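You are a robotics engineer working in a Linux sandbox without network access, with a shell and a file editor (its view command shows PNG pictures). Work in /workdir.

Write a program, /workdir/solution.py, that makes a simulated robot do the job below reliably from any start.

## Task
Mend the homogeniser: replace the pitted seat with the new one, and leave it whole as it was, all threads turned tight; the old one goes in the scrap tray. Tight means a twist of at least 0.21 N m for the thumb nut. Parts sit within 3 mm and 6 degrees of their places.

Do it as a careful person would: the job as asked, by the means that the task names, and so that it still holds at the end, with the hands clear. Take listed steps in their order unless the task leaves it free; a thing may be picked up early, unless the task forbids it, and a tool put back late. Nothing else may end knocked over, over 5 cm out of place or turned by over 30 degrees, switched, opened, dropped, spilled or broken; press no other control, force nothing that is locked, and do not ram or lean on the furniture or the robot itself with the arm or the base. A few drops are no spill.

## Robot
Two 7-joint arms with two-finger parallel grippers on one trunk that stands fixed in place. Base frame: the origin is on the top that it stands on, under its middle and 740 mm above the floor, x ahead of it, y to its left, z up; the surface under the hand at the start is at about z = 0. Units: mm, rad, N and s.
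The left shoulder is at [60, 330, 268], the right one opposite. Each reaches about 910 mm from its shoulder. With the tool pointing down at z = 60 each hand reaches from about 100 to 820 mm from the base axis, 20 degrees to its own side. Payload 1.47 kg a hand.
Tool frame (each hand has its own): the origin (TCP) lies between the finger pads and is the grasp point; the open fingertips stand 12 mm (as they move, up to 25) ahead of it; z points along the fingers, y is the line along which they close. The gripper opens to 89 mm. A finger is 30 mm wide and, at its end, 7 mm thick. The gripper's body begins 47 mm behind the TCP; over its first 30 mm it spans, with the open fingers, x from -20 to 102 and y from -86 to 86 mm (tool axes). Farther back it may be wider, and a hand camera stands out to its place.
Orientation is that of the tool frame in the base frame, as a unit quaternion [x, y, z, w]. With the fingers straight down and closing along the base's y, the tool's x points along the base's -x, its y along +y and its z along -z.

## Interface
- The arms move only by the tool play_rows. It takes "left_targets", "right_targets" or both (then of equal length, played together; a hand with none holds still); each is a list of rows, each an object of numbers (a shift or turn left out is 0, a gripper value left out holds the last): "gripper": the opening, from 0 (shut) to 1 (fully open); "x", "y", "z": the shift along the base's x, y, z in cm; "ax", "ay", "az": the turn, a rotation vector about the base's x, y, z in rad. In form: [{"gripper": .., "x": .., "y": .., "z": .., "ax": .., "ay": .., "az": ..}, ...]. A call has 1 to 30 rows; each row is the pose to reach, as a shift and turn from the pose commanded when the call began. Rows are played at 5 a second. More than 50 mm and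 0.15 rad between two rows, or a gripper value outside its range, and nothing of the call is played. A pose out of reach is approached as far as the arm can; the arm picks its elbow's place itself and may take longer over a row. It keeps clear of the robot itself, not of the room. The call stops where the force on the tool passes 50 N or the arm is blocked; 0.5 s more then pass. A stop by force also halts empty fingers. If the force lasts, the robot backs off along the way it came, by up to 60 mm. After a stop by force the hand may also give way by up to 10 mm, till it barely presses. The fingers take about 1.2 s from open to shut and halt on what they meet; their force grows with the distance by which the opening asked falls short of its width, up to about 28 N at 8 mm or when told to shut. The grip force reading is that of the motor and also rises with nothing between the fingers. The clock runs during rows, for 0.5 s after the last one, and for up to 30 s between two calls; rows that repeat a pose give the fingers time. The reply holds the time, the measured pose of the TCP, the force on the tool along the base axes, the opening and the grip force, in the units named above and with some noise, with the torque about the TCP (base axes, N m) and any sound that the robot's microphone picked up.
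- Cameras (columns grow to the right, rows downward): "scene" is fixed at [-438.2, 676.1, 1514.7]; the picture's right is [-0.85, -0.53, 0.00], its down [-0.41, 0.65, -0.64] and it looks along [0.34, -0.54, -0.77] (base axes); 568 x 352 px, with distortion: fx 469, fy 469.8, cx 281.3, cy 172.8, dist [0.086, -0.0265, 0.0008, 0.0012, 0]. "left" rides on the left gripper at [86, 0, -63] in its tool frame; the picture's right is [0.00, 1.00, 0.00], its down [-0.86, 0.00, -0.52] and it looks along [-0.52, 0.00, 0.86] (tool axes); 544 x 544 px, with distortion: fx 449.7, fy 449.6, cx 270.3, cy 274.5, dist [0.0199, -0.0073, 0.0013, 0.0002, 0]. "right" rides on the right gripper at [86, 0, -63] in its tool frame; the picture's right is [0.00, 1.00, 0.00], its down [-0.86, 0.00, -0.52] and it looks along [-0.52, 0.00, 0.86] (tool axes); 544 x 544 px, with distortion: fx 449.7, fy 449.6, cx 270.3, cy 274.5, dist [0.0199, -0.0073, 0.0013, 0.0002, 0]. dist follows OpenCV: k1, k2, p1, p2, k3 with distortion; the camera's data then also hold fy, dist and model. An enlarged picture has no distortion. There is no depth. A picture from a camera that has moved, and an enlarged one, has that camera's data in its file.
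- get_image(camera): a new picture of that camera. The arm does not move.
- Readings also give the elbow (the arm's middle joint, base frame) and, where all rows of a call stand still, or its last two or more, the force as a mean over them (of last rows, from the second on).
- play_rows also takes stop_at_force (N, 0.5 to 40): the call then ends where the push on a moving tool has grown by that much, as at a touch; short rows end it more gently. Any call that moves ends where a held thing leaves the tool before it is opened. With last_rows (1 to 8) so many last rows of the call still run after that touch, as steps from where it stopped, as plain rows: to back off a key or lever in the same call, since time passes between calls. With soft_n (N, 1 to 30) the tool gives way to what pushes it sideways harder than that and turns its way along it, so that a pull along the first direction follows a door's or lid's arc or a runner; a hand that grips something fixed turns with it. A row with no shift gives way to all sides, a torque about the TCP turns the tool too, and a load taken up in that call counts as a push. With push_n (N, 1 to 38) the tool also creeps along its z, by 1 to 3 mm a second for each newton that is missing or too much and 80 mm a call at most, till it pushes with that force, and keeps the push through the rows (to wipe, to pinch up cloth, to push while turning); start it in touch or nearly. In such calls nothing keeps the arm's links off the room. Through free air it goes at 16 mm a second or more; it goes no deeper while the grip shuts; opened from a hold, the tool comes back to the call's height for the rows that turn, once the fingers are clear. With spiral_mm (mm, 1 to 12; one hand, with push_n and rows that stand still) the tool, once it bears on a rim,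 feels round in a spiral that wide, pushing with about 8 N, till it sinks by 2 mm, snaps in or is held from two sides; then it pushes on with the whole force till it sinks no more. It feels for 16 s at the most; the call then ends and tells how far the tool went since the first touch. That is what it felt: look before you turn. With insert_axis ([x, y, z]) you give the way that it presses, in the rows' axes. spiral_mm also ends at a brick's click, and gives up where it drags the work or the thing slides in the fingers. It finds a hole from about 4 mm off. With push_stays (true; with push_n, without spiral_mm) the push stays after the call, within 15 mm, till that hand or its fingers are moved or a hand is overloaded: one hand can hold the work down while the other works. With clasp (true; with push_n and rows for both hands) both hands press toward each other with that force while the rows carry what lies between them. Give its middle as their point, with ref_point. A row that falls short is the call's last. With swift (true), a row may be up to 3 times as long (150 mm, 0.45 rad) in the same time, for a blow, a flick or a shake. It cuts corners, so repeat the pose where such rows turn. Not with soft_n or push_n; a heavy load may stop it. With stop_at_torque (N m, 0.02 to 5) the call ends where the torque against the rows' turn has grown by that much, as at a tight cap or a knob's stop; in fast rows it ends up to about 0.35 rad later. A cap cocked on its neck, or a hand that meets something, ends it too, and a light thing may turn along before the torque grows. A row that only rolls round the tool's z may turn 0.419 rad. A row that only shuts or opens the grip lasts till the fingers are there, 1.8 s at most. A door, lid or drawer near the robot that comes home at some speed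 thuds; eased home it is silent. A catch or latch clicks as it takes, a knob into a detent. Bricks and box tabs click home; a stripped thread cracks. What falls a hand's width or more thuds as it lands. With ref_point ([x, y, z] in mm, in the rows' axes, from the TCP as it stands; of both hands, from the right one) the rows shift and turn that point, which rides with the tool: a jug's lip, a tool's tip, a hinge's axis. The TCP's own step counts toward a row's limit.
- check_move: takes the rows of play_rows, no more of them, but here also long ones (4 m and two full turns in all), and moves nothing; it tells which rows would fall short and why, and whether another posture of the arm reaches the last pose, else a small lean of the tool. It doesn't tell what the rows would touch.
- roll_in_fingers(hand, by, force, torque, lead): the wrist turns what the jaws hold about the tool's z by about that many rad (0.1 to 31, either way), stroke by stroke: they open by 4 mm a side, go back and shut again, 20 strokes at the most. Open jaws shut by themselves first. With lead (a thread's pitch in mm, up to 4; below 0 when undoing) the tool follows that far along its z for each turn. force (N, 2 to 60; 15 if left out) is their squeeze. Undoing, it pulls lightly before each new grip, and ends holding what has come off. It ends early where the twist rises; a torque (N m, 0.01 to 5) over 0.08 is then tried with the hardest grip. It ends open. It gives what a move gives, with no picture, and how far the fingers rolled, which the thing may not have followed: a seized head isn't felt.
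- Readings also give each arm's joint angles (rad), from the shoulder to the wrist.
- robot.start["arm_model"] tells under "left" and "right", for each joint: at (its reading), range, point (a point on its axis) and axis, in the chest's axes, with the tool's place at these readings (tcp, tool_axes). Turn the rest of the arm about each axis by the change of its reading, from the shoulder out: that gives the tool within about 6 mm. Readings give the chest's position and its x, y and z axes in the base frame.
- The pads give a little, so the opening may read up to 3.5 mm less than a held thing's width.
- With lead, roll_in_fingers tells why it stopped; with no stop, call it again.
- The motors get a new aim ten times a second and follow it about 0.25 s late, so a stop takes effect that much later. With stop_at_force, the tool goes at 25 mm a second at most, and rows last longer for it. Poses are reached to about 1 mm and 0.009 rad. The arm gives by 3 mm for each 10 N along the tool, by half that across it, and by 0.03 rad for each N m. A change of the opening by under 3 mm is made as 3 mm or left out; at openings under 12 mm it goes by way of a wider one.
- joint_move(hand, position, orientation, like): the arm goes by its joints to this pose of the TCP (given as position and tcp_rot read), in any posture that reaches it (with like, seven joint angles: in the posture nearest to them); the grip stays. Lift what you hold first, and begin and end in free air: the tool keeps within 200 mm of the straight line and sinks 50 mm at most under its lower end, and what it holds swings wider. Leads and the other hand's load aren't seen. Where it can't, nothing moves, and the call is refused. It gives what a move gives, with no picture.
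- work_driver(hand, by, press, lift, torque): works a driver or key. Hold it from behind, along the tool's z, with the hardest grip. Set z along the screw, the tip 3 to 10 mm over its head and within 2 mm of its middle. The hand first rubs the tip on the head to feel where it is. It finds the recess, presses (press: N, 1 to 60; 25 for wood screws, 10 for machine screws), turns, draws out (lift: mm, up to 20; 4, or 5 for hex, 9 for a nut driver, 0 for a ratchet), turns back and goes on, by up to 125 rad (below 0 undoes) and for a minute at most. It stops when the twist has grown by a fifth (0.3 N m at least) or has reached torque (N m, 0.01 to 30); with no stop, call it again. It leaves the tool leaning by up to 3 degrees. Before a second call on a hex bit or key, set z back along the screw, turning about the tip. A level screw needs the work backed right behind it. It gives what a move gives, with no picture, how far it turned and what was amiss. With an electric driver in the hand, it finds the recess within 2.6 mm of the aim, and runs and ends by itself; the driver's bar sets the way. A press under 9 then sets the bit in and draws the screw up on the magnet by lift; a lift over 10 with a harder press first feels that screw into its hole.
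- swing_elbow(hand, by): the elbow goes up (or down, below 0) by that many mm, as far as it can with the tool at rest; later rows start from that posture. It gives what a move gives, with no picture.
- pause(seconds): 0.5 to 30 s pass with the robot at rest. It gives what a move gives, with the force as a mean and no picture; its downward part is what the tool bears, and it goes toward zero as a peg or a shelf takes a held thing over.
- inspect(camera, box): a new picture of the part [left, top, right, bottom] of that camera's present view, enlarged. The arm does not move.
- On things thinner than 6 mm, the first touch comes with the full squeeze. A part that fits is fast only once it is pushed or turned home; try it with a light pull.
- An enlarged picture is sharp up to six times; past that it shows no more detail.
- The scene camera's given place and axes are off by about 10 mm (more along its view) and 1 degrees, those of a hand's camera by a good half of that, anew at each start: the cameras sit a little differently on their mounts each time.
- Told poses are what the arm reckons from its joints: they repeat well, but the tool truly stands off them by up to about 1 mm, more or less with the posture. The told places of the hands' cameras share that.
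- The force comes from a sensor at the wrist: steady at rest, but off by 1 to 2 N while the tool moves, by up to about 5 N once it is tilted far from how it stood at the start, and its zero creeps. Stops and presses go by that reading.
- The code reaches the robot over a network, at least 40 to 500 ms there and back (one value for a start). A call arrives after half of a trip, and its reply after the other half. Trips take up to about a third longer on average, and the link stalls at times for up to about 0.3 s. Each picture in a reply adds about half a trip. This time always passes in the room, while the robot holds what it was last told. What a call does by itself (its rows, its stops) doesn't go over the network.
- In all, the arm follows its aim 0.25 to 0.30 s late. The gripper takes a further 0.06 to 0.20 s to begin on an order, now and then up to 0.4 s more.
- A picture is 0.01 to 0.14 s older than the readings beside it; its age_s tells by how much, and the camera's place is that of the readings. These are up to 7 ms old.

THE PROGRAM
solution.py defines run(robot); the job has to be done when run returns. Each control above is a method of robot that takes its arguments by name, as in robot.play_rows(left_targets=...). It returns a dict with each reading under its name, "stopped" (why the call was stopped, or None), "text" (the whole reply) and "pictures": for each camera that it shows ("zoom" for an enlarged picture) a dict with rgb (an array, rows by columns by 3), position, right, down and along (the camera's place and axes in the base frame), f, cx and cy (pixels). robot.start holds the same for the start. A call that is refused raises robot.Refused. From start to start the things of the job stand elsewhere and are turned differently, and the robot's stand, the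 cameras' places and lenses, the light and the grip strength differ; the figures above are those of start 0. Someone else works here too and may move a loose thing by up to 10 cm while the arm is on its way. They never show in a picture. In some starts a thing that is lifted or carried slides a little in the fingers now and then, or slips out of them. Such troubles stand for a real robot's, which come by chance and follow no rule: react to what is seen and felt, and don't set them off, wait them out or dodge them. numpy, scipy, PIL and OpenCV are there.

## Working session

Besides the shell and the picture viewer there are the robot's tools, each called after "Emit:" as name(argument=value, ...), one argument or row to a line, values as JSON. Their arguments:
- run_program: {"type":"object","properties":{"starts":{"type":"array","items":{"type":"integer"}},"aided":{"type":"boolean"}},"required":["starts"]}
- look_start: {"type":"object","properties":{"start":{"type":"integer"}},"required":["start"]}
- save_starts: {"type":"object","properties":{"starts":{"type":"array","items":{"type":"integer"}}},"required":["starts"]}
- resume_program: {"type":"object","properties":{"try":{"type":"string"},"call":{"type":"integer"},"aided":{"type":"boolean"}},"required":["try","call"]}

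Start 0 reads:
time: 0.0
left_position: [462.0, -30.0, 292.5]
left_tcp_rot: [0.0, 1.0, 0.0, 0.0]
left_contact_force: [0.0, 0.0, 0.0]
left_ft_torque: [0.0, 0.0, 0.0]
left_finger_gap: 88.7
left_grip_force: 0.0
left_joint angles: [0.536, 0.213, 0.222, 1.597, -0.047, 1.335, -2.377]
left_elbow: [151.0, 262.8, 544.0]
right_position: [379.0, -468.9, 352.6]
right_tcp_rot: [0.001, 1.0, 0.001, 0.0]
right_contact_force: [0.0, 0.0, 0.0]
right_ft_torque: [0.0, 0.0, 0.0]
right_finger_gap: 88.7
right_grip_force: 0.0
right_joint angles: [-1.058, -0.51, 0.48, 2.098, 0.23, 1.508, 2.498]
right_elbow: [30.9, -229.0, 546.0]
chest position: [-0.0, 0.1, 268.0]
chest axes: [[1.0, 0.0, 0.0], [0.0, 1.0, 0.0], [0.0, 0.0, 1.0]]
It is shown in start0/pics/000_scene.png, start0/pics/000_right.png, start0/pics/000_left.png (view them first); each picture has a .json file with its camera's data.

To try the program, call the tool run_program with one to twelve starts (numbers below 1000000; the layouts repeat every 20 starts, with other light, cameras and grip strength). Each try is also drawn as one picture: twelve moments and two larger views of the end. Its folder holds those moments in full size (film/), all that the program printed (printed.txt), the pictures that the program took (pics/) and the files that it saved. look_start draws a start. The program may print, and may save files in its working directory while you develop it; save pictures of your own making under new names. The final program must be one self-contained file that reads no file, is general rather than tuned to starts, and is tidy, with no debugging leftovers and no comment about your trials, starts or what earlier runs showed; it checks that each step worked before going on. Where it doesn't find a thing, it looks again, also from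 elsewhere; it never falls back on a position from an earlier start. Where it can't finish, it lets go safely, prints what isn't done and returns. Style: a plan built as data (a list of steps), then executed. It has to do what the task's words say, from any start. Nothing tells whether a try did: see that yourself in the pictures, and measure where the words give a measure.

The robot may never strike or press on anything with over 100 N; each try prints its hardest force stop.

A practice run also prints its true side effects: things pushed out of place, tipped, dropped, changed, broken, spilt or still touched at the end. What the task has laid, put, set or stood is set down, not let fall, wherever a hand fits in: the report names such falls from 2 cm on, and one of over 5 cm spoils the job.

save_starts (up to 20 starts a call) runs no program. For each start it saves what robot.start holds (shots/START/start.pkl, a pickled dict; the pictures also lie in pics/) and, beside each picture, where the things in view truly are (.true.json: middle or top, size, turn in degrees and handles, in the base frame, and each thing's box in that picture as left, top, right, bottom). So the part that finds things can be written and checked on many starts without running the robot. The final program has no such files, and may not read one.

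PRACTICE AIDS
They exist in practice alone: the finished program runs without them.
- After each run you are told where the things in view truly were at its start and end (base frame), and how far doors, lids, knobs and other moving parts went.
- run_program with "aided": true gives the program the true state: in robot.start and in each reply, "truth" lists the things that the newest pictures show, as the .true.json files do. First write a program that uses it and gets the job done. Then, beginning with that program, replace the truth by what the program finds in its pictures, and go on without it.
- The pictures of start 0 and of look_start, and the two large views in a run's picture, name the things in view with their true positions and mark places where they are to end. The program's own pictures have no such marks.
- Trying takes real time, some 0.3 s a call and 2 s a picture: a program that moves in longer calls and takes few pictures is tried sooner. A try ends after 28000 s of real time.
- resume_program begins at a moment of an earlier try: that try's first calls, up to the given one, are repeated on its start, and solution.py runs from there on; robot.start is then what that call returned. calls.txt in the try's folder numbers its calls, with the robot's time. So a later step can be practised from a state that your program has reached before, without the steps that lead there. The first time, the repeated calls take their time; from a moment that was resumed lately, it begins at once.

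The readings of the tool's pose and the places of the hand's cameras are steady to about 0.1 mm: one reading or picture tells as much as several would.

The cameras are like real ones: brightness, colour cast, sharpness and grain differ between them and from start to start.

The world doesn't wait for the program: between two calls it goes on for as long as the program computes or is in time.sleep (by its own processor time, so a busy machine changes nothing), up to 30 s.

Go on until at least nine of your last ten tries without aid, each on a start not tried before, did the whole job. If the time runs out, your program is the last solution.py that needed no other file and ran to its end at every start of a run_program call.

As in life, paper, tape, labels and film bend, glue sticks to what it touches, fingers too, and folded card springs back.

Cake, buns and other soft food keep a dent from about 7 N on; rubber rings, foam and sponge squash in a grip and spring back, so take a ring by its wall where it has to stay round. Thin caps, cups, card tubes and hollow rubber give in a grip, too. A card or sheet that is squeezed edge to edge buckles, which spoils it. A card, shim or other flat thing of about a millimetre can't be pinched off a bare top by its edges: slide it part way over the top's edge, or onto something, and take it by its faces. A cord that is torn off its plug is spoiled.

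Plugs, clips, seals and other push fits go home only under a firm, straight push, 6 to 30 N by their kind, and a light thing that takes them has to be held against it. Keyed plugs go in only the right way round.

```bash
cd /workdir; ls -laR . | head -50; cat start0/pics/*.json; nproc; python3 -V
```

```text
.:
total 16
drwxr-xr-x  4 agent agent 4096 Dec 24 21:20 .
drwxr-xr-x 22 root  root  4096 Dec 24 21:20 ..
drwxr-xr-x  2 agent agent 4096 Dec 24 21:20 pics
drwxr-xr-x  3 agent agent 4096 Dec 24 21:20 start0

./pics:
total 8
drwxr-xr-x 2 agent agent 4096 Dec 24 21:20 .
drwxr-xr-x 4 agent agent 4096 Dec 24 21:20 ..

./start0:
total 12
drwxr-xr-x 3 agent agent 4096 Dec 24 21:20 .
drwxr-xr-x 4 agent agent 4096 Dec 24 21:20 ..
drwxr-xr-x 2 agent agent 4096 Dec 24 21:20 pics

./start0/pics:
total 960
drwxr-xr-x 2 agent agent   4096 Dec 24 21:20 .
drwxr-xr-x 3 agent agent   4096 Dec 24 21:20 ..
-rw-r--r-- 1 agent agent    267 Jan  1  1970 000_left.json
-rw-r--r-- 1 agent agent 291653 Jan  1  1970 000_left.png
-rw-r--r-- 1 agent agent    271 Jan  1  1970 000_right.json
-rw-r--r-- 1 agent agent 378530 Jan  1  1970 000_right.png
-rw-r--r-- 1 agent agent    275 Jan  1  1970 000_scene.json
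-rw-r--r-- 1 agent agent 285423 Jan  1  1970 000_scene.png
{"position": [376.0, -30.0, 355.4], "right": [-0.0011, 1.0, 0.0], "down": [0.8551, 0.0009, 0.5185], "along": [0.5185, 0.0006, -0.8551], "f": 449.7, "cx": 270.3, "cy": 274.5, "fy": 449.6, "dist": [0.0199, -0.0073, 0.0013, 0.0002, 0], "model": "radial", "age_s": 0.036}{"position": [292.4, -469.6, 415.2], "right": [0.0015, 1.0, 0.0022], "down": [0.8552, -0.0024, 0.5183], "along": [0.5183, 0.0012, -0.8552], "f": 449.7, "cx": 270.3, "cy": 274.5, "fy": 449.6, "dist": [0.0199, -0.0073, 0.0013, 0.0002, 0], "model": "radial", "age_s": 0.041}{"position": [-438.2, 676.1, 1514.7], "right": [-0.8478, -0.5303, 0.0], "down": [-0.4071, 0.6508, -0.6409], "along": [0.3399, -0.5433, -0.7677], "f": 469.0, "cx": 281.3, "cy": 172.8, "fy": 469.8, "dist": [0.086, -0.0265, 0.0008, 0.0012, 0], "model": "radial", "age_s": 0.045}2
Python 3.13.15
```

View /workdir/start0/pics/000_scene.png

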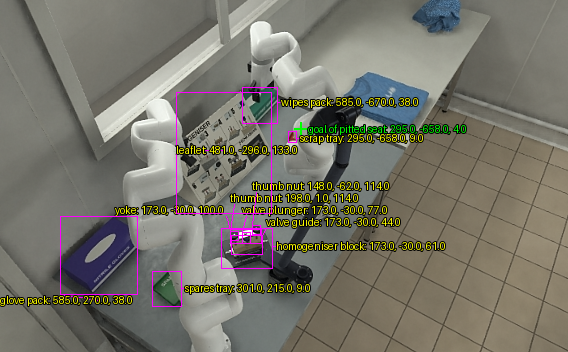

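View /workdir/start0/pics/000_left.png

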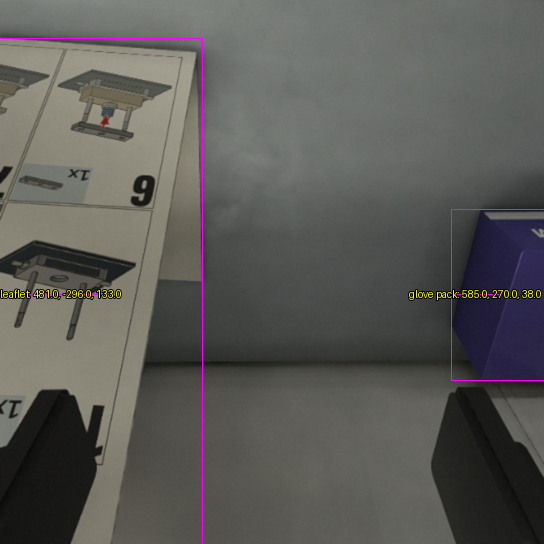

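View /workdir/start0/pics/000_right.png

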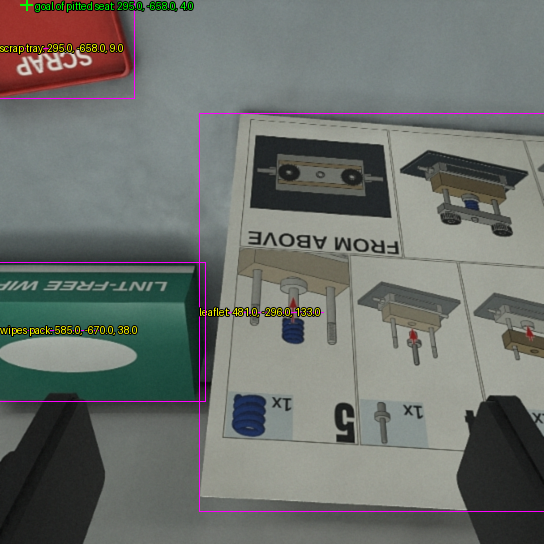

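Emit:
save_starts(
  starts=[0,1,2,3,4,5,6,7,8,9,10,11,12,13,14,15,16,17,18,19],
)

```text
shots/0: start.pkl, pics/000_scene.true.json, pics/000_right.true.json, pics/000_left.true.json
shots/1: start.pkl, pics/000_scene.true.json, pics/000_right.true.json, pics/000_left.true.json
shots/2: start.pkl, pics/000_scene.true.json, pics/000_right.true.json, pics/000_left.true.json
shots/3: start.pkl, pics/000_scene.true.json, pics/000_right.true.json, pics/000_left.true.json
shots/4: start.pkl, pics/000_scene.true.json, pics/000_right.true.json, pics/000_left.true.json
shots/5: start.pkl, pics/000_scene.true.json, pics/000_right.true.json, pics/000_left.true.json
shots/6: start.pkl, pics/000_scene.true.json, pics/000_right.true.json, pics/000_left.true.json
shots/7: start.pkl, pics/000_scene.true.json, pics/000_right.true.json, pics/000_left.true.json
shots/8: start.pkl, pics/000_scene.true.json, pics/000_right.true.json, pics/000_left.true.json
shots/9: start.pkl, pics/000_scene.true.json, pics/000_right.true.json, pics/000_left.true.json
shots/10: start.pkl, pics/000_scene.true.json, pics/000_right.true.json, pics/000_left.true.json
shots/11: start.pkl, pics/000_scene.true.json, pics/000_right.true.json, pics/000_left.true.json
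shots/12: start.pkl, pics/000_scene.true.json, pics/000_right.true.json, pics/000_left.true.json
shots/13: start.pkl, pics/000_scene.true.json, pics/000_right.true.json, pics/000_left.true.json
shots/14: start.pkl, pics/000_scene.true.json, pics/000_right.true.json, pics/000_left.true.json
shots/15: start.pkl, pics/000_scene.true.json, pics/000_right.true.json, pics/000_left.true.json
shots/16: start.pkl, pics/000_scene.true.json, pics/000_right.true.json, pics/000_left.true.json
shots/17: start.pkl, pics/000_scene.true.json, pics/000_right.true.json, pics/000_left.true.json
shots/18: start.pkl, pics/000_scene.true.json, pics/000_right.true.json, pics/000_left.true.json
shots/19: start.pkl, pics/000_scene.true.json, pics/000_right.true.json, pics/000_left.true.json
```

```bash
cd /workdir; cat shots/0/pics/000_scene.true.json; echo; ls shots/0/pics; python3 -c "
import pickle
d=pickle.load(open('shots/0/start.pkl','rb'))
for k,v in d.items():
    if k=='pictures':
        for c,p in v.items(): print(c,{a:(b if a!='rgb' else b.shape) for a,b in p.items()})
    else: print(k,v)
"
```

```text
{"time_s": 0.0, "things": [{"name": "homogeniser block", "centre": [173.0, -30.0, 61.0], "size": [170.0, 120.0, 121.0], "yaw": -128.0, "tilt": 0, "foot_top_z": [0.0, 121.0], "box": [221, 228, 272, 268]}, {"name": "valve guide", "centre": [173.0, -30.0, 44.0], "size": [106.0, 38.0, 28.0], "yaw": -128.0, "tilt": 0, "foot_top_z": [30.0, 58.0], "box": [231, 235, 262, 254]}, {"name": "valve plunger", "centre": [173.0, -30.0, 77.0], "size": [26.0, 26.0, 70.0], "yaw": -128.0, "tilt": 0, "foot_top_z": [42.0, 112.0], "box": [242, 232, 250, 243]}, {"name": "yoke", "centre": [173.0, -30.0, 100.0], "size": [106.0, 26.0, 12.0], "yaw": -128.0, "tilt": 0, "foot_top_z": [94.0, 106.0], "box": [230, 229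, 261, 243]}, {"name": "thumb nut", "centre": [198.0, 1.0, 114.0], "size": [30.0, 30.0, 17.0], "yaw": -128.0, "tilt": 0, "foot_top_z": [106.0, 123.0], "box": [230, 231, 238, 240]}, {"name": "thumb nut", "centre": [148.0, -62.0, 114.0], "size": [30.0, 30.0, 17.0], "yaw": -128.0, "tilt": 0, "foot_top_z": [106.0, 123.0], "box": [252, 225, 260, 234]}, {"name": "scrap", "top": [295.0, -658.0, 4.0], "size": [124.0, 104.0], "yaw": -81.0}, {"name": "leaflet", "centre": [481.0, -296.0, 133.0], "size": [420.0, 193.0, 265.0], "yaw": -94.0, "tilt": 0, "foot_top_z": [0.0, 265.0], "box": [176, 92, 271, 213]}, {"name": "scrap tray", "centre": [295.0, -658.0, 9.0], "size": [130.0, 110.0, 18.0], "yaw": -81.0, "tilt": 0, "foot_top_z": [0.0, 18.0], "box": [288, 131, 296, 142]}, {"name": "spares tray", "centre": [301.0, 215.0, 9.0], "size": [130.0, 110.0, 18.0], "yaw": -95.0, "tilt": 0, "foot_top_z": [0.0, 18.0], "box": [152, 271, 181, 306]}, {"name": "glove pack", "centre": [585.0, 270.0, 38.0], "size": [240.0, 125.0, 75.0], "yaw": -90.0, "tilt": 0, "foot_top_z": [0.0, 75.0], "box": [60, 216, 137, 294]}, {"name": "wipes pack", "centre": [585.0, -670.0, 38.0], "size": [240.0, 125.0, 75.0], "yaw": -90.0, "tilt": 0, "foot_top_z": [0.0, 75.0], "box": [242, 87, 277, 123]}]}
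000_left.json
000_left.png
000_left.true.json
000_right.json
000_right.png
000_right.true.json
000_scene.json
000_scene.png
000_scene.true.json
stopped None
text time: 0.0
left_position: [462.0, -30.0, 292.5]
left_tcp_rot: [0.0, 1.0, 0.0, 0.0]
left_contact_force: [0.0, 0.0, 0.0]
left_ft_torque: [0.0, 0.0, 0.0]
left_finger_gap: 88.7
left_grip_force: 0.0
left_joint angles: [0.536, 0.213, 0.222, 1.597, -0.047, 1.335, -2.377]
left_elbow: [151.0, 262.8, 544.0]
right_position: [379.0, -468.9, 352.6]
right_tcp_rot: [0.001, 1.0, 0.001, 0.0]
right_contact_force: [0.0, 0.0, 0.0]
right_ft_torque: [0.0, 0.0, 0.0]
right_finger_gap: 88.7
right_grip_force: 0.0
right_joint angles: [-1.058, -0.51, 0.48, 2.098, 0.23, 1.508, 2.498]
right_elbow: [30.9, -229.0, 546.0]
chest position: [-0.0, 0.1, 268.0]
chest axes: [[1.0, 0.0, 0.0], [0.0, 1.0, 0.0], [0.0, 0.0, 1.0]]
time 0.0
left_position [462.0, -30.0, 292.5]
left_tcp_rot [0.0, 1.0, 0.0, 0.0]
left_contact_force [0.0, 0.0, 0.0]
left_ft_torque [0.0, 0.0, 0.0]
left_finger_gap 88.7
left_grip_force 0.0
left_joint angles [0.536, 0.213, 0.222, 1.597, -0.047, 1.335, -2.377]
left_elbow [151.0, 262.8, 544.0]
right_position [379.0, -468.9, 352.6]
right_tcp_rot [0.001, 1.0, 0.001, 0.0]
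right_contact_force [0.0, 0.0, 0.0]
right_ft_torque [0.0, 0.0, 0.0]
right_finger_gap 88.7
right_grip_force 0.0
right_joint angles [-1.058, -0.51, 0.48, 2.098, 0.23, 1.508, 2.498]
right_elbow [30.9, -229.0, 546.0]
chest position [-0.0, 0.1, 268.0]
chest axes [[1.0, 0.0, 0.0], [0.0, 1.0, 0.0], [0.0, 0.0, 1.0]]
scene {'position': array([-438.2,  676.1, 1514.7]), 'right': array([-0.8478, -0.5303,  0.    ]), 'down': array([-0.4071,  0.6508, -0.6409]), 'along': array([ 0.3399, -0.5433, -0.7677]), 'f': 469.0, 'cx': 281.3, 'cy': 172.8, 'fy': 469.8, 'dist': array([ 0.086 , -0.0265,  0.0008,  0.0012,  0.    ]), 'model': 'radial', 'age_s': 0.045, 'rgb': (352, 568, 3)}
right {'position': array([ 292.4, -469.6,  415.2]), 'right': array([0.0015, 1.    , 0.0022]), 'down': array([ 0.8552, -0.0024,  0.5183]), 'along': array([ 0.5183,  0.0012, -0.8552]), 'f': 449.7, 'cx': 270.3, 'cy': 274.5, 'fy': 449.6, 'dist': array([ 0.0199, -0.0073,  0.0013,  0.0002,  0.    ]), 'model': 'radial', 'age_s': 0.041, 'rgb': (544, 544, 3)}
left {'position': array([376. , -30. , 355.4]), 'right': array([-0.0011,  1.    ,  0.    ]), 'down': array([0.8551, 0.0009, 0.5185]), 'along': array([ 5.185e-01,  6.000e-04, -8.551e-01]), 'f': 449.7, 'cx': 270.3, 'cy': 274.5, 'fy': 449.6, 'dist': array([ 0.0199, -0.0073,  0.0013,  0.0002,  0.    ]), 'model': 'radial', 'age_s': 0.036, 'rgb': (544, 544, 3)}
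arm_model {'left': {'at': [0.53617, 0.2138, 0.22096, 1.59663, -0.04765, 1.33588, -2.37749], 'range': [[-3.05433, 3.05433], [-2.02458, 2.05949], [-3.05433, 3.05433], [-0.05236, 3.15905], [-3.05433, 3.05433], [-1.65806, 3.10669], [-3.05433, 3.05433]], 'point': [[60.0, 330.0, 0.0], [60.0, 330.0, 0.0], [113.4, 298.2, 286.4], [150.6, 262.8, 275.5], [406.8, 22.7, 271.3], [406.8, 22.7, 271.3], [461.8, -29.9, 174.3]], 'axis': [[0.0, 0.0, -1.0], [0.5109, 0.8597, 0.0], [-0.1824, 0.1084, -0.9772], [0.6825, 0.7294, -0.0465], [-0.7028, 0.6725, 0.2321], [0.6913, 0.7225, -0.0001], [-0.0004, 0.0006, 1.0]], 'slides': [False, False, False, False, False, False, False], 'tcp': [461.9, -30.0, 24.5], 'tool_axes': [[-1.0, -0.0007, -0.0004], [-0.0007, 1.0, -0.0006], [0.0004, -0.0006, -1.0]]}, 'right': {'at': [-1.05784, -0.51016, 0.48066, 2.09771, 0.22951, 1.50727, 2.49757], 'range': [[-3.05433, 3.05433], [-2.02458, 2.05949], [-3.05433, 3.05433], [-0.05236, 3.15905], [-3.05433, 3.05433], [-1.65806, 3.10669], [-3.05433, 3.05433]], 'point': [[60.0, -330.0, 0.0], [60.0, -330.0, 0.0], [-10.2, -205.3, 255.7], [30.9, -228.8, 278.5], [318.3, -423.4, 331.7], [318.3, -423.4, 331.7], [379.0, -469.0, 234.6]], 'axis': [[0.0, 0.0, 1.0], [0.8713, 0.4907, 0.0], [-0.2396, 0.4255, 0.8727], [0.5745, 0.7867, -0.2258], [0.797, -0.6006, -0.0646], [0.6019, 0.7986, 0.0013], [-0.0001, 0.0017, -1.0]], 'slides': [False, False, False, False, False, False, False], 'tcp': [378.9, -468.8, 84.8], 'tool_axes': [[-1.0, 0.0018, 0.0001], [0.0018, 1.0, 0.0017], [-0.0001, 0.0017, -1.0]]}}
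```

```bash
cd /workdir; python3 -c "
import json,pickle
for s in range(20):
    d=pickle.load(open(f'shots/{s}/start.pkl','rb'))
    print('---',s,d['left_position'],d['right_position'],d['pictures']['scene']['position'])
    seen={}
    for c in ['scene','left','right']:
        t=json.load(open(f'shots/{s}/pics/000_{c}.true.json'))
        t=t if isinstance(t,list) else t.get('things',t)
        for o in t:
            k=(o['name'],str(o.get('middle',o.get('top'))))
            if k not in seen:
                seen[k]=1
                print('  ',{a:b for a,b in o.items() if a!='box'})
" | cut -c1-220 | head -150
```

```text
--- 0 [462.0, -30.0, 292.5] [379.0, -468.9, 352.6] [-438.2  676.1 1514.7]
   {'name': 'homogeniser block', 'centre': [173.0, -30.0, 61.0], 'size': [170.0, 120.0, 121.0], 'yaw': -128.0, 'tilt': 0, 'foot_top_z': [0.0, 121.0]}
   {'name': 'valve guide', 'centre': [173.0, -30.0, 44.0], 'size': [106.0, 38.0, 28.0], 'yaw': -128.0, 'tilt': 0, 'foot_top_z': [30.0, 58.0]}
   {'name': 'valve plunger', 'centre': [173.0, -30.0, 77.0], 'size': [26.0, 26.0, 70.0], 'yaw': -128.0, 'tilt': 0, 'foot_top_z': [42.0, 112.0]}
   {'name': 'yoke', 'centre': [173.0, -30.0, 100.0], 'size': [106.0, 26.0, 12.0], 'yaw': -128.0, 'tilt': 0, 'foot_top_z': [94.0, 106.0]}
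   {'name': 'thumb nut', 'centre': [198.0, 1.0, 114.0], 'size': [30.0, 30.0, 17.0], 'yaw': -128.0, 'tilt': 0, 'foot_top_z': [106.0, 123.0]}
   {'name': 'scrap', 'top': [295.0, -658.0, 4.0], 'size': [124.0, 104.0], 'yaw': -81.0}
   {'name': 'leaflet', 'centre': [481.0, -296.0, 133.0], 'size': [420.0, 193.0, 265.0], 'yaw': -94.0, 'tilt': 0, 'foot_top_z': [0.0, 265.0]}
   {'name': 'scrap tray', 'centre': [295.0, -658.0, 9.0], 'size': [130.0, 110.0, 18.0], 'yaw': -81.0, 'tilt': 0, 'foot_top_z': [0.0, 18.0]}
   {'name': 'spares tray', 'centre': [301.0, 215.0, 9.0], 'size': [130.0, 110.0, 18.0], 'yaw': -95.0, 'tilt': 0, 'foot_top_z': [0.0, 18.0]}
   {'name': 'glove pack', 'centre': [585.0, 270.0, 38.0], 'size': [240.0, 125.0, 75.0], 'yaw': -90.0, 'tilt': 0, 'foot_top_z': [0.0, 75.0]}
   {'name': 'wipes pack', 'centre': [585.0, -670.0, 38.0], 'size': [240.0, 125.0, 75.0], 'yaw': -90.0, 'tilt': 0, 'foot_top_z': [0.0, 75.0]}
--- 1 [390.8, -22.9, 385.7] [382.7, -507.1, 333.8] [ -13.9 -117.5 1074. ]
   {'name': 'homogeniser block', 'centre': [298.0, -115.0, 61.0], 'size': [170.0, 120.0, 121.0], 'yaw': -74.0, 'tilt': 0, 'foot_top_z': [0.0, 121.0]}
   {'name': 'new seat', 'centre': [348.0, 299.0, 13.0], 'size': [24.0, 24.0, 18.0], 'yaw': -88.0, 'tilt': 0, 'foot_top_z': [4.0, 22.0]}
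   {'name': 'valve guide', 'centre': [298.0, -115.0, 44.0], 'size': [106.0, 38.0, 28.0], 'yaw': -74.0, 'tilt': 0, 'foot_top_z': [30.0, 58.0]}
   {'name': 'valve plunger', 'centre': [298.0, -115.0, 77.0], 'size': [26.0, 26.0, 70.0], 'yaw': -74.0, 'tilt': 0, 'foot_top_z': [42.0, 112.0]}
   {'name': 'yoke', 'centre': [298.0, -115.0, 100.0], 'size': [106.0, 26.0, 12.0], 'yaw': -73.0, 'tilt': 0, 'foot_top_z': [94.0, 106.0]}
   {'name': 'thumb nut', 'centre': [287.0, -77.0, 114.0], 'size': [30.0, 30.0, 17.0], 'yaw': -74.0, 'tilt': 0, 'foot_top_z': [106.0, 123.0]}
   {'name': 'scrap', 'top': [330.0, -428.0, 4.0], 'size': [124.0, 104.0], 'yaw': -103.0}
   {'name': 'leaflet', 'centre': [521.0, -71.0, 133.0], 'size': [420.0, 193.0, 265.0], 'yaw': -83.0, 'tilt': 0, 'foot_top_z': [0.0, 265.0]}
   {'name': 'scrap tray', 'centre': [330.0, -428.0, 9.0], 'size': [130.0, 110.0, 18.0], 'yaw': -103.0, 'tilt': 0, 'foot_top_z': [0.0, 18.0]}
   {'name': 'wipes pack', 'centre': [635.0, -520.0, 38.0], 'size': [240.0, 125.0, 75.0], 'yaw': -90.0, 'tilt': 0, 'foot_top_z': [0.0, 75.0]}
--- 2 [318.8, -35.0, 386.9] [360.7, -484.9, 337.9] [-258.3  437.   746.3]
   {'name': 'homogeniser block', 'centre': [289.0, -150.0, 61.0], 'size': [170.0, 120.0, 121.0], 'yaw': -115.0, 'tilt': 0, 'foot_top_z': [0.0, 121.0]}
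   {'name': 'valve guide', 'centre': [289.0, -150.0, 44.0], 'size': [106.0, 38.0, 28.0], 'yaw': -115.0, 'tilt': 0, 'foot_top_z': [30.0, 58.0]}
   {'name': 'valve plunger', 'centre': [289.0, -150.0, 77.0], 'size': [26.0, 26.0, 70.0], 'yaw': -115.0, 'tilt': 0, 'foot_top_z': [42.0, 112.0]}
   {'name': 'valve spring', 'centre': [289.0, -150.0, 82.0], 'size': [21.0, 21.0, 24.0], 'yaw': -115.0, 'tilt': 0, 'foot_top_z': [70.0, 94.0]}
   {'name': 'yoke', 'centre': [289.0, -150.0, 100.0], 'size': [106.0, 26.0, 12.0], 'yaw': -115.0, 'tilt': 0, 'foot_top_z': [94.0, 106.0]}
   {'name': 'thumb nut', 'centre': [306.0, -114.0, 114.0], 'size': [30.0, 30.0, 17.0], 'yaw': -115.0, 'tilt': 0, 'foot_top_z': [106.0, 123.0]}
   {'name': 'scrap', 'top': [328.0, -466.0, 4.0], 'size': [124.0, 104.0], 'yaw': -99.0}
   {'name': 'scrap tray', 'centre': [328.0, -466.0, 9.0], 'size': [130.0, 110.0, 18.0], 'yaw': -99.0, 'tilt': 0, 'foot_top_z': [0.0, 18.0]}
   {'name': 'leaflet', 'centre': [505.0, -133.0, 133.0], 'size': [420.0, 193.0, 265.0], 'yaw': -89.0, 'tilt': 0, 'foot_top_z': [0.0, 265.0]}
   {'name': 'wipes pack', 'centre': [585.0, -570.0, 38.0], 'size': [240.0, 125.0, 75.0], 'yaw': -90.0, 'tilt': 0, 'foot_top_z': [0.0, 75.0]}
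--- 3 [462.5, -24.3, 286.6] [360.3, -373.7, 334.4] [  62.5   -9.9 1084.7]
   {'name': 'homogeniser block', 'centre': [334.0, -244.0, 61.0], 'size': [170.0, 120.0, 121.0], 'yaw': -123.0, 'tilt': 0, 'foot_top_z': [0.0, 121.0]}
   {'name': 'new seat', 'centre': [349.0, 235.0, 13.0], 'size': [24.0, 24.0, 18.0], 'yaw': -88.0, 'tilt': 0, 'foot_top_z': [4.0, 22.0]}
   {'name': 'valve guide', 'centre': [334.0, -244.0, 44.0], 'size': [106.0, 38.0, 28.0], 'yaw': -123.0, 'tilt': 0, 'foot_top_z': [30.0, 58.0]}
   {'name': 'valve plunger', 'centre': [334.0, -244.0, 77.0], 'size': [26.0, 26.0, 70.0], 'yaw': -123.0, 'tilt': 0, 'foot_top_z': [42.0, 112.0]}
   {'name': 'yoke', 'centre': [334.0, -244.0, 100.0], 'size': [106.0, 26.0, 12.0], 'yaw': -123.0, 'tilt': 0, 'foot_top_z': [94.0, 106.0]}
   {'name': 'thumb nut', 'centre': [356.0, -211.0, 114.0], 'size': [30.0, 30.0, 17.0], 'yaw': -123.0, 'tilt': 0, 'foot_top_z': [106.0, 123.0]}
   {'name': 'scrap', 'top': [372.0, -533.0, 4.0], 'size': [124.0, 104.0], 'yaw': -64.0}
   {'name': 'leaflet', 'centre': [583.0, -127.0, 133.0], 'size': [420.0, 193.0, 265.0], 'yaw': -98.0, 'tilt': 0, 'foot_top_z': [0.0, 265.0]}
   {'name': 'scrap tray', 'centre': [372.0, -533.0, 9.0], 'size': [130.0, 110.0, 18.0], 'yaw': -64.0, 'tilt': 0, 'foot_top_z': [0.0, 18.0]}
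   {'name': 'spares tray', 'centre': [357.0, 235.0, 9.0], 'size': [130.0, 110.0, 18.0], 'yaw': -88.0, 'tilt': 0, 'foot_top_z': [0.0, 18.0]}
--- 4 [389.6, -34.5, 305.3] [348.6, -537.6, 350.1] [ -351.2 -1045.4   838.2]
   {'name': 'homogeniser block', 'centre': [326.0, -195.0, 61.0], 'size': [170.0, 120.0, 121.0], 'yaw': -59.0, 'tilt': 0, 'foot_top_z': [0.0, 121.0]}
   {'name': 'valve guide', 'centre': [326.0, -195.0, 44.0], 'size': [106.0, 38.0, 28.0], 'yaw': -59.0, 'tilt': 0, 'foot_top_z': [30.0, 58.0]}
   {'name': 'valve plunger', 'centre': [326.0, -195.0, 77.0], 'size': [26.0, 26.0, 70.0], 'yaw': -59.0, 'tilt': 0, 'foot_top_z': [42.0, 112.0]}
   {'name': 'valve spring', 'centre': [326.0, -195.0, 82.0], 'size': [21.0, 21.0, 24.0], 'yaw': -59.0, 'tilt': 0, 'foot_top_z': [70.0, 94.0]}
   {'name': 'yoke', 'centre': [326.0, -195.0, 100.0], 'size': [106.0, 26.0, 12.0], 'yaw': -59.0, 'tilt': 0, 'foot_top_z': [94.0, 106.0]}
   {'name': 'thumb nut', 'centre': [305.0, -161.0, 114.0], 'size': [30.0, 30.0, 17.0], 'yaw': -59.0, 'tilt': 0, 'foot_top_z': [106.0, 123.0]}
   {'name': 'scrap', 'top': [376.0, -442.0, 4.0], 'size': [124.0, 104.0], 'yaw': -55.0}
   {'name': 'leaflet', 'centre': [552.0, 26.0, 133.0], 'size': [420.0, 193.0, 265.0], 'yaw': -86.0, 'tilt': 0, 'foot_top_z': [0.0, 265.0]}
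   {'name': 'scrap tray', 'centre': [376.0, -442.0, 9.0], 'size': [130.0, 110.0, 18.0], 'yaw': -55.0, 'tilt': 0, 'foot_top_z': [0.0, 18.0]}
   {'name': 'wipes pack', 'centre': [635.0, -520.0, 38.0], 'size': [240.0, 125.0, 75.0], 'yaw': -90.0, 'tilt': 0, 'foot_top_z': [0.0, 75.0]}
--- 5 [378.3, 103.2, 359.5] [351.9, -171.8, 353.5] [-290.4  423.9  674.8]
   {'name': 'homogeniser block', 'centre': [184.0, 57.0, 61.0], 'size': [170.0, 120.0, 121.0], 'yaw': -148.0, 'tilt': 0, 'foot_top_z': [0.0, 121.0]}
   {'name': 'new seat', 'centre': [387.0, 200.0, 13.0], 'size': [24.0, 24.0, 18.0], 'yaw': -108.0, 'tilt': 0, 'foot_top_z': [4.0, 22.0]}
   {'name': 'valve guide', 'centre': [184.0, 57.0, 44.0], 'size': [106.0, 38.0, 28.0], 'yaw': -148.0, 'tilt': 0, 'foot_top_z': [30.0, 58.0]}
   {'name': 'valve plunger', 'centre': [184.0, 57.0, 77.0], 'size': [26.0, 26.0, 70.0], 'yaw': -148.0, 'tilt': 0, 'foot_top_z': [42.0, 112.0]}
   {'name': 'valve spring', 'centre': [184.0, 57.0, 82.0], 'size': [21.0, 21.0, 24.0], 'yaw': -148.0, 'tilt': 0, 'foot_top_z': [70.0, 94.0]}
   {'name': 'yoke', 'centre': [184.0, 57.0, 100.0], 'size': [106.0, 26.0, 12.0], 'yaw': -147.0, 'tilt': 0, 'foot_top_z': [94.0, 106.0]}
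   {'name': 'thumb nut', 'centre': [218.0, 79.0, 114.0], 'size': [30.0, 30.0, 17.0], 'yaw': -148.0, 'tilt': 0, 'foot_top_z': [106.0, 123.0]}
   {'name': 'scrap', 'top': [334.0, -519.0, 4.0], 'size': [124.0, 104.0], 'yaw': -59.0}
   {'name': 'leaflet', 'centre': [589.0, -225.0, 133.0], 'size': [420.0, 193.0, 265.0], 'yaw': -87.0, 'tilt': 0, 'foot_top_z': [0.0, 265.0]}
   {'name': 'spares tray', 'centre': [394.0, 198.0, 9.0], 'size': [130.0, 110.0, 18.0], 'yaw': -108.0, 'tilt': 0, 'foot_top_z': [0.0, 18.0]}
--- 6 [318.9, -31.1, 387.4] [334.2, -445.9, 379.8] [-163.   232.1  962.4]
   {'name': 'homogeniser block', 'centre': [223.0, -121.0, 61.0], 'size': [170.0, 120.0, 121.0], 'yaw': -91.0, 'tilt': 0, 'foot_top_z': [0.0, 121.0]}
   {'name': 'new seat', 'centre': [331.0, 217.0, 13.0], 'size': [24.0, 24.0, 18.0], 'yaw': -93.0, 'tilt': 0, 'foot_top_z': [4.0, 22.0]}
   {'name': 'valve guide', 'centre': [223.0, -121.0, 44.0], 'size': [106.0, 38.0, 28.0], 'yaw': -91.0, 'tilt': 0, 'foot_top_z': [30.0, 58.0]}
   {'name': 'valve plunger', 'centre': [223.0, -121.0, 77.0], 'size': [26.0, 26.0, 70.0], 'yaw': -91.0, 'tilt': 0, 'foot_top_z': [42.0, 112.0]}
   {'name': 'yoke', 'centre': [223.0, -121.0, 100.0], 'size': [106.0, 26.0, 12.0], 'yaw': -91.0, 'tilt': 0, 'foot_top_z': [94.0, 106.0]}
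   {'name': 'thumb nut', 'centre': [224.0, -81.0, 114.0], 'size': [30.0, 30.0, 17.0], 'yaw': -91.0, 'tilt': 0, 'foot_top_z': [106.0, 123.0]}
   {'name': 'scrap', 'top': [272.0, -617.0, 4.0], 'size': [124.0, 104.0], 'yaw': -109.0}
   {'name': 'leaflet', 'centre': [496.0, -107.0, 133.0], 'size': [420.0, 193.0, 265.0], 'yaw': -94.0, 'tilt': 0, 'foot_top_z': [0.0, 265.0]}
   {'name': 'scrap tray', 'centre': [272.0, -617.0, 9.0], 'size': [130.0, 110.0, 18.0], 'yaw': -109.0, 'tilt': 0, 'foot_top_z': [0.0, 18.0]}
--- 7 [461.4, -31.6, 277.4] [330.3, -367.3, 357.9] [-203.8  507.5 1152.8]
   {'name': 'homogeniser block', 'centre': [336.0, -179.0, 61.0], 'size': [170.0, 120.0, 121.0], 'yaw': -136.0, 'tilt': 0, 'foot_top_z': [0.0, 121.0]}
   {'name': 'new seat', 'centre': [373.0, 222.0, 13.0], 'size': [24.0, 24.0, 18.0], 'yaw': -91.0, 'tilt': 0, 'foot_top_z': [4.0, 22.0]}
   {'name': 'valve guide', 'centre': [336.0, -179.0, 44.0], 'size': [106.0, 38.0, 28.0], 'yaw': -136.0, 'tilt': 0, 'foot_top_z': [30.0, 58.0]}
   {'name': 'valve plunger', 'centre': [337.0, -179.0, 77.0], 'size': [26.0, 26.0, 70.0], 'yaw': -136.0, 'tilt': 0, 'foot_top_z': [42.0, 112.0]}
   {'name': 'valve spring', 'centre': [337.0, -179.0, 82.0], 'size': [21.0, 21.0, 24.0], 'yaw': -136.0, 'tilt': 0, 'foot_top_z': [70.0, 94.0]}
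   {'name': 'yoke', 'centre': [337.0, -179.0, 100.0], 'size': [106.0, 26.0, 12.0], 'yaw': -136.0, 'tilt': 0, 'foot_top_z': [94.0, 106.0]}
   {'name': 'thumb nut', 'centre': [365.0, -151.0, 114.0], 'size': [30.0, 30.0, 17.0], 'yaw': -136.0, 'tilt': 0, 'foot_top_z': [106.0, 123.0]}
   {'name': 'scrap', 'top': [347.0, -598.0, 4.0], 'size': [124.0, 104.0], 'yaw': -123.0}
   {'name': 'leaflet', 'centre': [598.0, -262.0, 133.0], 'size': [420.0, 193.0, 265.0], 'yaw': -89.0, 'tilt': 0, 'foot_top_z': [0.0, 265.0]}
   {'name': 'spares tray', 'centre': [381.0, 221.0, 9.0], 'size': [130.0, 110.0, 18.0], 'yaw': -91.0, 'tilt': 0, 'foot_top_z': [0.0, 18.0]}
   {'name': 'glove pack', 'centre': [635.0, 270.0, 38.0], 'size': [240.0, 125.0, 75.0], 'yaw': -90.0, 'tilt': 0, 'foot_top_z': [0.0, 75.0]}
   {'name': 'scrap tray', 'centre': [347.0, -598.0, 9.0], 'size': [130.0, 110.0, 18.0], 'yaw': -123.0, 'tilt': 0, 'foot_top_z': [0.0, 18.0]}
--- 8 [363.4, 507.3, 326.9] [390.6, 28.6, 372.3] [-18.9 837.2 738.2]
   {'name': 'homogeniser block', 'centre': [324.0, 252.0, 61.0], 'size': [170.0, 120.0, 121.0], 'yaw': -95.0, 'tilt': 0, 'foot_top_z': [0.0, 121.0]}
   {'name': 'new seat', 'centre': [372.0, 560.0, 13.0], 'size': [24.0, 24.0, 18.0], 'yaw': -92.0, 'tilt': 0, 'foot_top_z': [4.0, 22.0]}
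   {'name': 'valve guide', 'centre': [324.0, 252.0, 44.0], 'size': [106.0, 38.0, 28.0], 'yaw': -95.0, 'tilt': 0, 'foot_top_z': [30.0, 58.0]}
   {'name': 'valve plunger', 'centre': [324.0, 252.0, 77.0], 'size': [26.0, 26.0, 70.0], 'yaw': -95.0, 'tilt': 0, 'foot_top_z': [42.0, 112.0]}
   {'name': 'valve spring', 'centre': [325.0, 252.0, 82.0], 'size': [21.0, 21.0, 24.0], 'yaw': -95.0, 'tilt': 0, 'foot_top_z': [70.0, 94.0]}
   {'name': 'yoke', 'centre': [325.0, 252.0, 100.0], 'size': [106.0, 26.0, 12.0], 'yaw': -95.0, 'tilt': 0, 'foot_top_z': [94.0, 106.0]}
   {'name': 'thumb nut', 'centre': [328.0, 292.0, 114.0], 'size': [30.0, 30.0, 17.0], 'yaw': -95.0, 'tilt': 0, 'foot_top_z': [106.0, 123.0]}
   {'name': 'scrap', 'top': [317.0, -265.0, 4.0], 'size': [124.0, 104.0], 'yaw': -84.0}
   {'name': 'spares tray', 'centre': [380.0, 559.0, 9.0], 'size': [130.0, 110.0, 18.0], 'yaw': -92.0, 'tilt': 0, 'foot_top_z': [0.0, 18.0]}
   {'name': 'leaflet', 'centre': [555.0, 217.0, 133.0], 'size': [420.0, 193.0, 265.0], 'yaw': -87.0, 'tilt': 0, 'foot_top_z': [0.0, 265.0]}
   {'name': 'glove pack', 'centre': [635.0, 620.0, 38.0], 'size': [240.0, 125.0, 75.0], 'yaw': -90.0, 'tilt': 0, 'foot_top_z': [0.0, 75.0]}
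--- 9 [389.8, -37.4, 298.2] [397.9, -531.6, 387.0] [-537.5 -965.5  874.2]
   {'name': 'homogeniser block', 'centre': [256.0, -240.0, 61.0], 'size': [170.0, 120.0, 121.0], 'yaw': -93.0, 'tilt': 0, 'foot_top_z': [0.0, 121.0]}
   {'name': 'new seat', 'centre': [312.0, 273.0, 13.0], 'size': [24.0, 24.0, 18.0], 'yaw': -90.0, 'tilt': 0, 'foot_top_z': [4.0, 22.0]}
   {'name': 'valve guide', 'centre': [256.0, -240.0, 44.0], 'size': [106.0, 38.0, 28.0], 'yaw': -93.0, 'tilt': 0, 'foot_top_z': [30.0, 58.0]}
   {'name': 'valve plunger', 'centre': [256.0, -240.0, 77.0], 'size': [26.0, 26.0, 70.0], 'yaw': -93.0, 'tilt': 0, 'foot_top_z': [42.0, 112.0]}
   {'name': 'valve spring', 'centre': [256.0, -240.0, 82.0], 'size': [21.0, 21.0, 24.0], 'yaw': -93.0, 'tilt': 0, 'foot_top_z': [70.0, 94.0]}
   {'name': 'yoke', 'centre': [256.0, -240.0, 100.0], 'size': [106.0, 26.0, 12.0], 'yaw': -92.0, 'tilt': 0, 'foot_top_z': [94.0, 106.0]}
   {'name': 'thumb nut', 'centre': [254.0, -280.0, 114.0], 'size': [30.0, 30.0, 17.0], 'yaw': -93.0, 'tilt': 0, 'foot_top_z': [106.0, 123.0]}
   {'name': 'scrap', 'top': [283.0, -561.0, 4.0], 'size': [124.0, 104.0], 'yaw': -106.0}
   {'name': 'leaflet', 'centre': [503.0, -150.0, 133.0], 'size': [420.0, 193.0, 265.0], 'yaw': -110.0, 'tilt': 0, 'foot_top_z': [0.0, 265.0]}
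   {'name': 'scrap tray', 'centre': [283.0, -561.0, 9.0], 'size': [130.0, 110.0, 18.0], 'yaw': -106.0, 'tilt': 0, 'foot_top_z': [0.0, 18.0]}
   {'name': 'wipes pack', 'centre': [585.0, -620.0, 38.0], 'size': [240.0, 125.0, 75.0], 'yaw': -90.0, 'tilt': 0, 'foot_top_z': [0.0, 75.0]}
   {'name': 'spares tray', 'centre': [320.0, 272.0, 9.0], 'size': [130.0, 110.0, 18.0], 'yaw': -90.0, 'tilt': 0, 'foot_top_z': [0.0, 18.0]}
--- 10 [385.2, -74.3, 312.1] [369.8, -523.2, 309.0] [-130.3   14.2 1090.9]
   {'name': 'homogeniser block', 'centre': [233.0, -235.0, 61.0], 'size': [170.0, 120.0, 121.0], 'yaw': -96.0, 'tilt': 0, 'foot_top_z': [0.0, 121.0]}
   {'name': 'new seat', 'centre': [298.0, 318.0, 13.0], 'size': [24.0, 24.0, 18.0], 'yaw': -90.0, 'tilt': 0, 'foot_top_z': [4.0, 22.0]}
   {'name': 'valve guide', 'centre': [233.0, -236.0, 44.0], 'size': [106.0, 38.0, 28.0], 'yaw': -96.0, 'tilt': 0, 'foot_top_z': [30.0, 58.0]}
   {'name': 'valve plunger', 'centre': [233.0, -235.0, 77.0], 'size': [26.0, 26.0, 70.0], 'yaw': -96.0, 'tilt': 0, 'foot_top_z': [42.0, 112.0]}
   {'name': 'yoke', 'centre': [234.0, -235.0, 100.0], 'size': [106.0, 26.0, 12.0], 'yaw': -96.0, 'tilt': 0, 'foot_top_z': [94.0, 106.0]}
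   {'name': 'thumb nut', 'centre': [237.0, -196.0, 114.0], 'size': [30.0, 30.0, 17.0], 'yaw': -96.0, 'tilt': 0, 'foot_top_z': [106.0, 123.0]}
   {'name': 'scrap', 'top': [314.0, -484.0, 4.0], 'size': [124.0, 104.0], 'yaw': -108.0}
   {'name': 'leaflet', 'centre': [475.0, -123.0, 133.0], 'size': [420.0, 193.0, 265.0], 'yaw': -99.0, 'tilt': 0, 'foot_top_z': [0.0, 265.0]}
   {'name': 'scrap tray', 'centre': [314.0, -484.0, 9.0], 'size': [130.0, 110.0, 18.0], 'yaw': -108.0, 'tilt': 0, 'foot_top_z': [0.0, 18.0]}
   {'name': 'wipes pack', 'centre': [585.0, -570.0, 38.0], 'size': [240.0, 125.0, 75.0], 'yaw': -90.0, 'tilt': 0, 'foot_top_z': [0.0, 75.0]}
--- 11 [350.3, 302.1, 370.0] [384.6, -73.1, 304.0] [-171.   428.8  881.7]
   {'name': 'homogeniser block', 'centre': [193.0, 137.0, 61.0], 'size': [170.0, 120.0, 121.0], 'yaw': -127.0, 'tilt': 0, 'foot_top_z': [0.0, 121.0]}
   {'name': 'new seat', 'centre': [367.0, 315.0, 13.0], 'size': [24.0, 24.0, 18.0], 'yaw': -83.0, 'tilt': 0, 'foot_top_z': [4.0, 22.0]}
   {'name': 'valve guide', 'centre': [193.0, 137.0, 44.0], 'size': [106.0, 38.0, 28.0], 'yaw': -127.0, 'tilt': 0, 'foot_top_z': [30.0, 58.0]}
   {'name': 'valve plunger', 'centre': [193.0, 137.0, 77.0], 'size': [26.0, 26.0, 70.0], 'yaw': -127.0, 'tilt': 0, 'foot_top_z': [42.0, 112.0]}
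   {'name': 'valve spring', 'centre': [193.0, 137.0, 82.0], 'size': [21.0, 21.0, 24.0], 'yaw': -127.0, 'tilt': 0, 'foot_top_z': [70.0, 94.0]}
   {'name': 'yoke', 'centre': [194.0, 137.0, 100.0], 'size': [106.0, 26.0, 12.0], 'yaw': -127.0, 'tilt': 0, 'foot_top_z': [94.0, 106.0]}
   {'name': 'thumb nut', 'centre': [217.0, 169.0, 114.0], 'size': [30.0, 30.0, 17.0], 'yaw': -127.0, 'tilt': 0, 'foot_top_z': [106.0, 123.0]}
   {'name': 'scrap', 'top': [386.0, -439.0, 4.0], 'size': [124.0, 104.0], 'yaw': -91.0}
   {'name': 'leaflet', 'centre': [591.0, -160.0, 133.0], 'size': [420.0, 193.0, 265.0], 'yaw': -84.0, 'tilt': 0, 'foot_top_z': [0.0, 265.0]}
   {'name': 'spares tray', 'centre': [374.0, 317.0, 9.0], 'size': [130.0, 110.0, 18.0], 'yaw': -83.0, 'tilt': 0, 'foot_top_z': [0.0, 18.0]}
--- 12 [462.9, -3.7, 301.7] [381.9, -347.7, 313.8] [-235.1  368.2  799.5]
   {'name': 'homogeniser block', 'centre': [166.0, 18.0, 61.0], 'size': [170.0, 120.0, 121.0], 'yaw': -135.0, 'tilt': 0, 'foot_top_z': [0.0, 121.0]}
   {'name': 'valve guide', 'centre': [166.0, 18.0, 44.0], 'size': [106.0, 38.0, 28.0], 'yaw': -135.0, 'tilt': 0, 'foot_top_z': [30.0, 58.0]}
   {'name': 'valve plunger', 'centre': [166.0, 18.0, 77.0], 'size': [26.0, 26.0, 70.0], 'yaw': -135.0, 'tilt': 0, 'foot_top_z': [42.0, 112.0]}
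   {'name': 'valve spring', 'centre': [166.0, 18.0, 82.0], 'size': [21.0, 21.0, 24.0], 'yaw': -135.0, 'tilt': 0, 'foot_top_z': [70.0, 94.0]}
   {'name': 'yoke', 'centre': [166.0, 18.0, 100.0], 'size': [106.0, 26.0, 12.0], 'yaw': -135.0, 'tilt': 0, 'foot_top_z': [94.0, 106.0]}
   {'name': 'thumb nut', 'centre': [194.0, 46.0, 114.0], 'size': [30.0, 30.0, 17.0], 'yaw': -135.0, 'tilt': 0, 'foot_top_z': [106.0, 123.0]}
   {'name': 'leaflet', 'centre': [455.0, -293.0, 133.0], 'size': [420.0, 193.0, 265.0], 'yaw': -99.0, 'tilt': 0, 'foot_top_z': [0.0, 265.0]}
   {'name': 'glove pack', 'centre': [585.0, 270.0, 38.0], 'size': [240.0, 125.0, 75.0], 'yaw': -90.0, 'tilt': 0, 'foot_top_z': [0.0, 75.0]}
--- 13 [363.6, 286.5, 332.5] [384.8, -74.3, 327.3] [-403.8  401.1  751.1]
   {'name': 'homogeniser block', 'centre': [167.0, 138.0, 61.0], 'size': [170.0, 120.0, 121.0], 'yaw': -136.0, 'tilt': 0, 'foot_top_z': [0.0, 121.0]}
   {'name': 'new seat', 'centre': [373.0, 344.0, 13.0], 'size': [24.0, 24.0, 18.0], 'yaw': -84.0, 'tilt': 0, 'foot_top_z': [4.0, 22.0]}
   {'name': 'valve guide', 'centre': [167.0, 138.0, 44.0], 'size': [106.0, 38.0, 28.0], 'yaw': -136.0, 'tilt': 0, 'foot_top_z': [30.0, 58.0]}
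```

```bash
cd /workdir; cat > summ.py <<'E'
import json,pickle
for s in range(20):
    d=pickle.load(open(f'shots/{s}/start.pkl','rb'))
    seen={}
    for c in ['scene','left','right']:
        t=json.load(open(f'shots/{s}/pics/000_{c}.true.json'))['things']
        for o in t:
            seen.setdefault(o['name'],o)
    def f(n):
        o=seen.get(n)
        if not o: return '      -      '
        c=o.get('centre',o.get('top'))
        return f"{c[0]:4.0f},{c[1]:5.0f},{o['yaw']:4.0f}"
    print(s,'L',[int(x) for x in d['left_position']],'R',[int(x) for x in d['right_position']],'|B',f('homogeniser block'),'|sp',f('spares tray'),'|seat',f('new seat'),'|scr',f('scrap'),'|lf',f('leaflet'),'|g',f('glove pack'),'|w',f('wipes pack'), [n for n in seen if n not in ('homogeniser block','spares tray','new seat','scrap','leaflet','glove pack','wipes pack','valve guide','valve plunger','valve spring','yoke','thumb nut','scrap tray')])
E
python3 summ.py
python3 -c "
from PIL import Image
for k in range(2):
    W=Image.new('RGB',(568*3,352*4))
    for i in range(10):
        im=Image.open(f'shots/{k*10+i}/pics/000_scene.png'); W.paste(im,((i%3)*568,(i//3)*352))
    W.save(f'pics/m{k}.png')
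"
```

```text
0 L [462, -30, 292] R [379, -468, 352] |B  173,  -30,-128 |sp  301,  215, -95 |seat       -       |scr  295, -658, -81 |lf  481, -296, -94 |g  585,  270, -90 |w  585, -670, -90 []
1 L [390, -22, 385] R [382, -507, 333] |B  298, -115, -74 |sp       -       |seat  348,  299, -88 |scr  330, -428,-103 |lf  521,  -71, -83 |g       -       |w  635, -520, -90 []
2 L [318, -35, 386] R [360, -484, 337] |B  289, -150,-115 |sp       -       |seat       -       |scr  328, -466, -99 |lf  505, -133, -89 |g       -       |w  585, -570, -90 []
3 L [462, -24, 286] R [360, -373, 334] |B  334, -244,-123 |sp  357,  235, -88 |seat  349,  235, -88 |scr  372, -533, -64 |lf  583, -127, -98 |g       -       |w       -       []
4 L [389, -34, 305] R [348, -537, 350] |B  326, -195, -59 |sp       -       |seat       -       |scr  376, -442, -55 |lf  552,   26, -86 |g       -       |w  635, -520, -90 []
5 L [378, 103, 359] R [351, -171, 353] |B  184,   57,-148 |sp  394,  198,-108 |seat  387,  200,-108 |scr  334, -519, -59 |lf  589, -225, -87 |g       -       |w       -       []
6 L [318, -31, 387] R [334, -445, 379] |B  223, -121, -91 |sp       -       |seat  331,  217, -93 |scr  272, -617,-109 |lf  496, -107, -94 |g       -       |w       -       []
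7 L [461, -31, 277] R [330, -367, 357] |B  336, -179,-136 |sp  381,  221, -91 |seat  373,  222, -91 |scr  347, -598,-123 |lf  598, -262, -89 |g  635,  270, -90 |w       -       []
8 L [363, 507, 326] R [390, 28, 372] |B  324,  252, -95 |sp  380,  559, -92 |seat  372,  560, -92 |scr  317, -265, -84 |lf  555,  217, -87 |g  635,  620, -90 |w       -       []
9 L [389, -37, 298] R [397, -531, 387] |B  256, -240, -93 |sp  320,  272, -90 |seat  312,  273, -90 |scr  283, -561,-106 |lf  503, -150,-110 |g       -       |w  585, -620, -90 []
10 L [385, -74, 312] R [369, -523, 309] |B  233, -235, -96 |sp       -       |seat  298,  318, -90 |scr  314, -484,-108 |lf  475, -123, -99 |g       -       |w  585, -570, -90 []
11 L [350, 302, 370] R [384, -73, 304] |B  193,  137,-127 |sp  374,  317, -83 |seat  367,  315, -83 |scr  386, -439, -91 |lf  591, -160, -84 |g       -       |w       -       []
12 L [462, -3, 301] R [381, -347, 313] |B  166,   18,-135 |sp       -       |seat       -       |scr       -       |lf  455, -293, -99 |g  585,  270, -90 |w       -       []
13 L [363, 286, 332] R [384, -74, 327] |B  167,  138,-136 |sp  381,  345, -84 |seat  373,  344, -84 |scr       -       |lf  552, -124, -81 |g  635,  420, -90 |w       -       []
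14 L [225, 694, 356] R [462, -16, 363] |B  361,  216, -65 |sp  341,  450, -86 |seat  333,  449, -86 |scr       -       |lf  581,  -11, -94 |g       -       |w       -       []
15 L [403, 497, 313] R [462, 11, 333] |B  160,  135,-120 |sp  280,  615, -90 |seat  272,  615, -90 |scr  331, -265, -93 |lf  497,  261, -81 |g  585,  670, -90 |w  585, -270, -90 []
16 L [316, -51, 387] R [348, -523, 386] |B  234, -141,-119 |sp  352,  163, -89 |seat  344,  163, -89 |scr  391, -604, -67 |lf  529, -238, -81 |g       -       |w       -       []
17 L [386, 64, 299] R [354, -298, 343] |B  124,  -27, -92 |sp       -       |seat       -       |scr  343, -158,-113 |lf  537,  259,-102 |g       -       |w  585, -270, -90 []
18 L [366, 381, 313] R [462, 9, 300] |B  296,  233,-102 |sp  321,  528, -87 |seat  313,  528, -87 |scr  323, -277, -96 |lf  540,   52, -80 |g  585,  570, -90 |w       -       []
19 L [347, 181, 331] R [441, -138, 281] |B  157,   72,-126 |sp  308,  305, -93 |seat  300,  305, -93 |scr  322, -457, -73 |lf  545,   -2, -91 |g  585,  370, -90 |w       -       []
```

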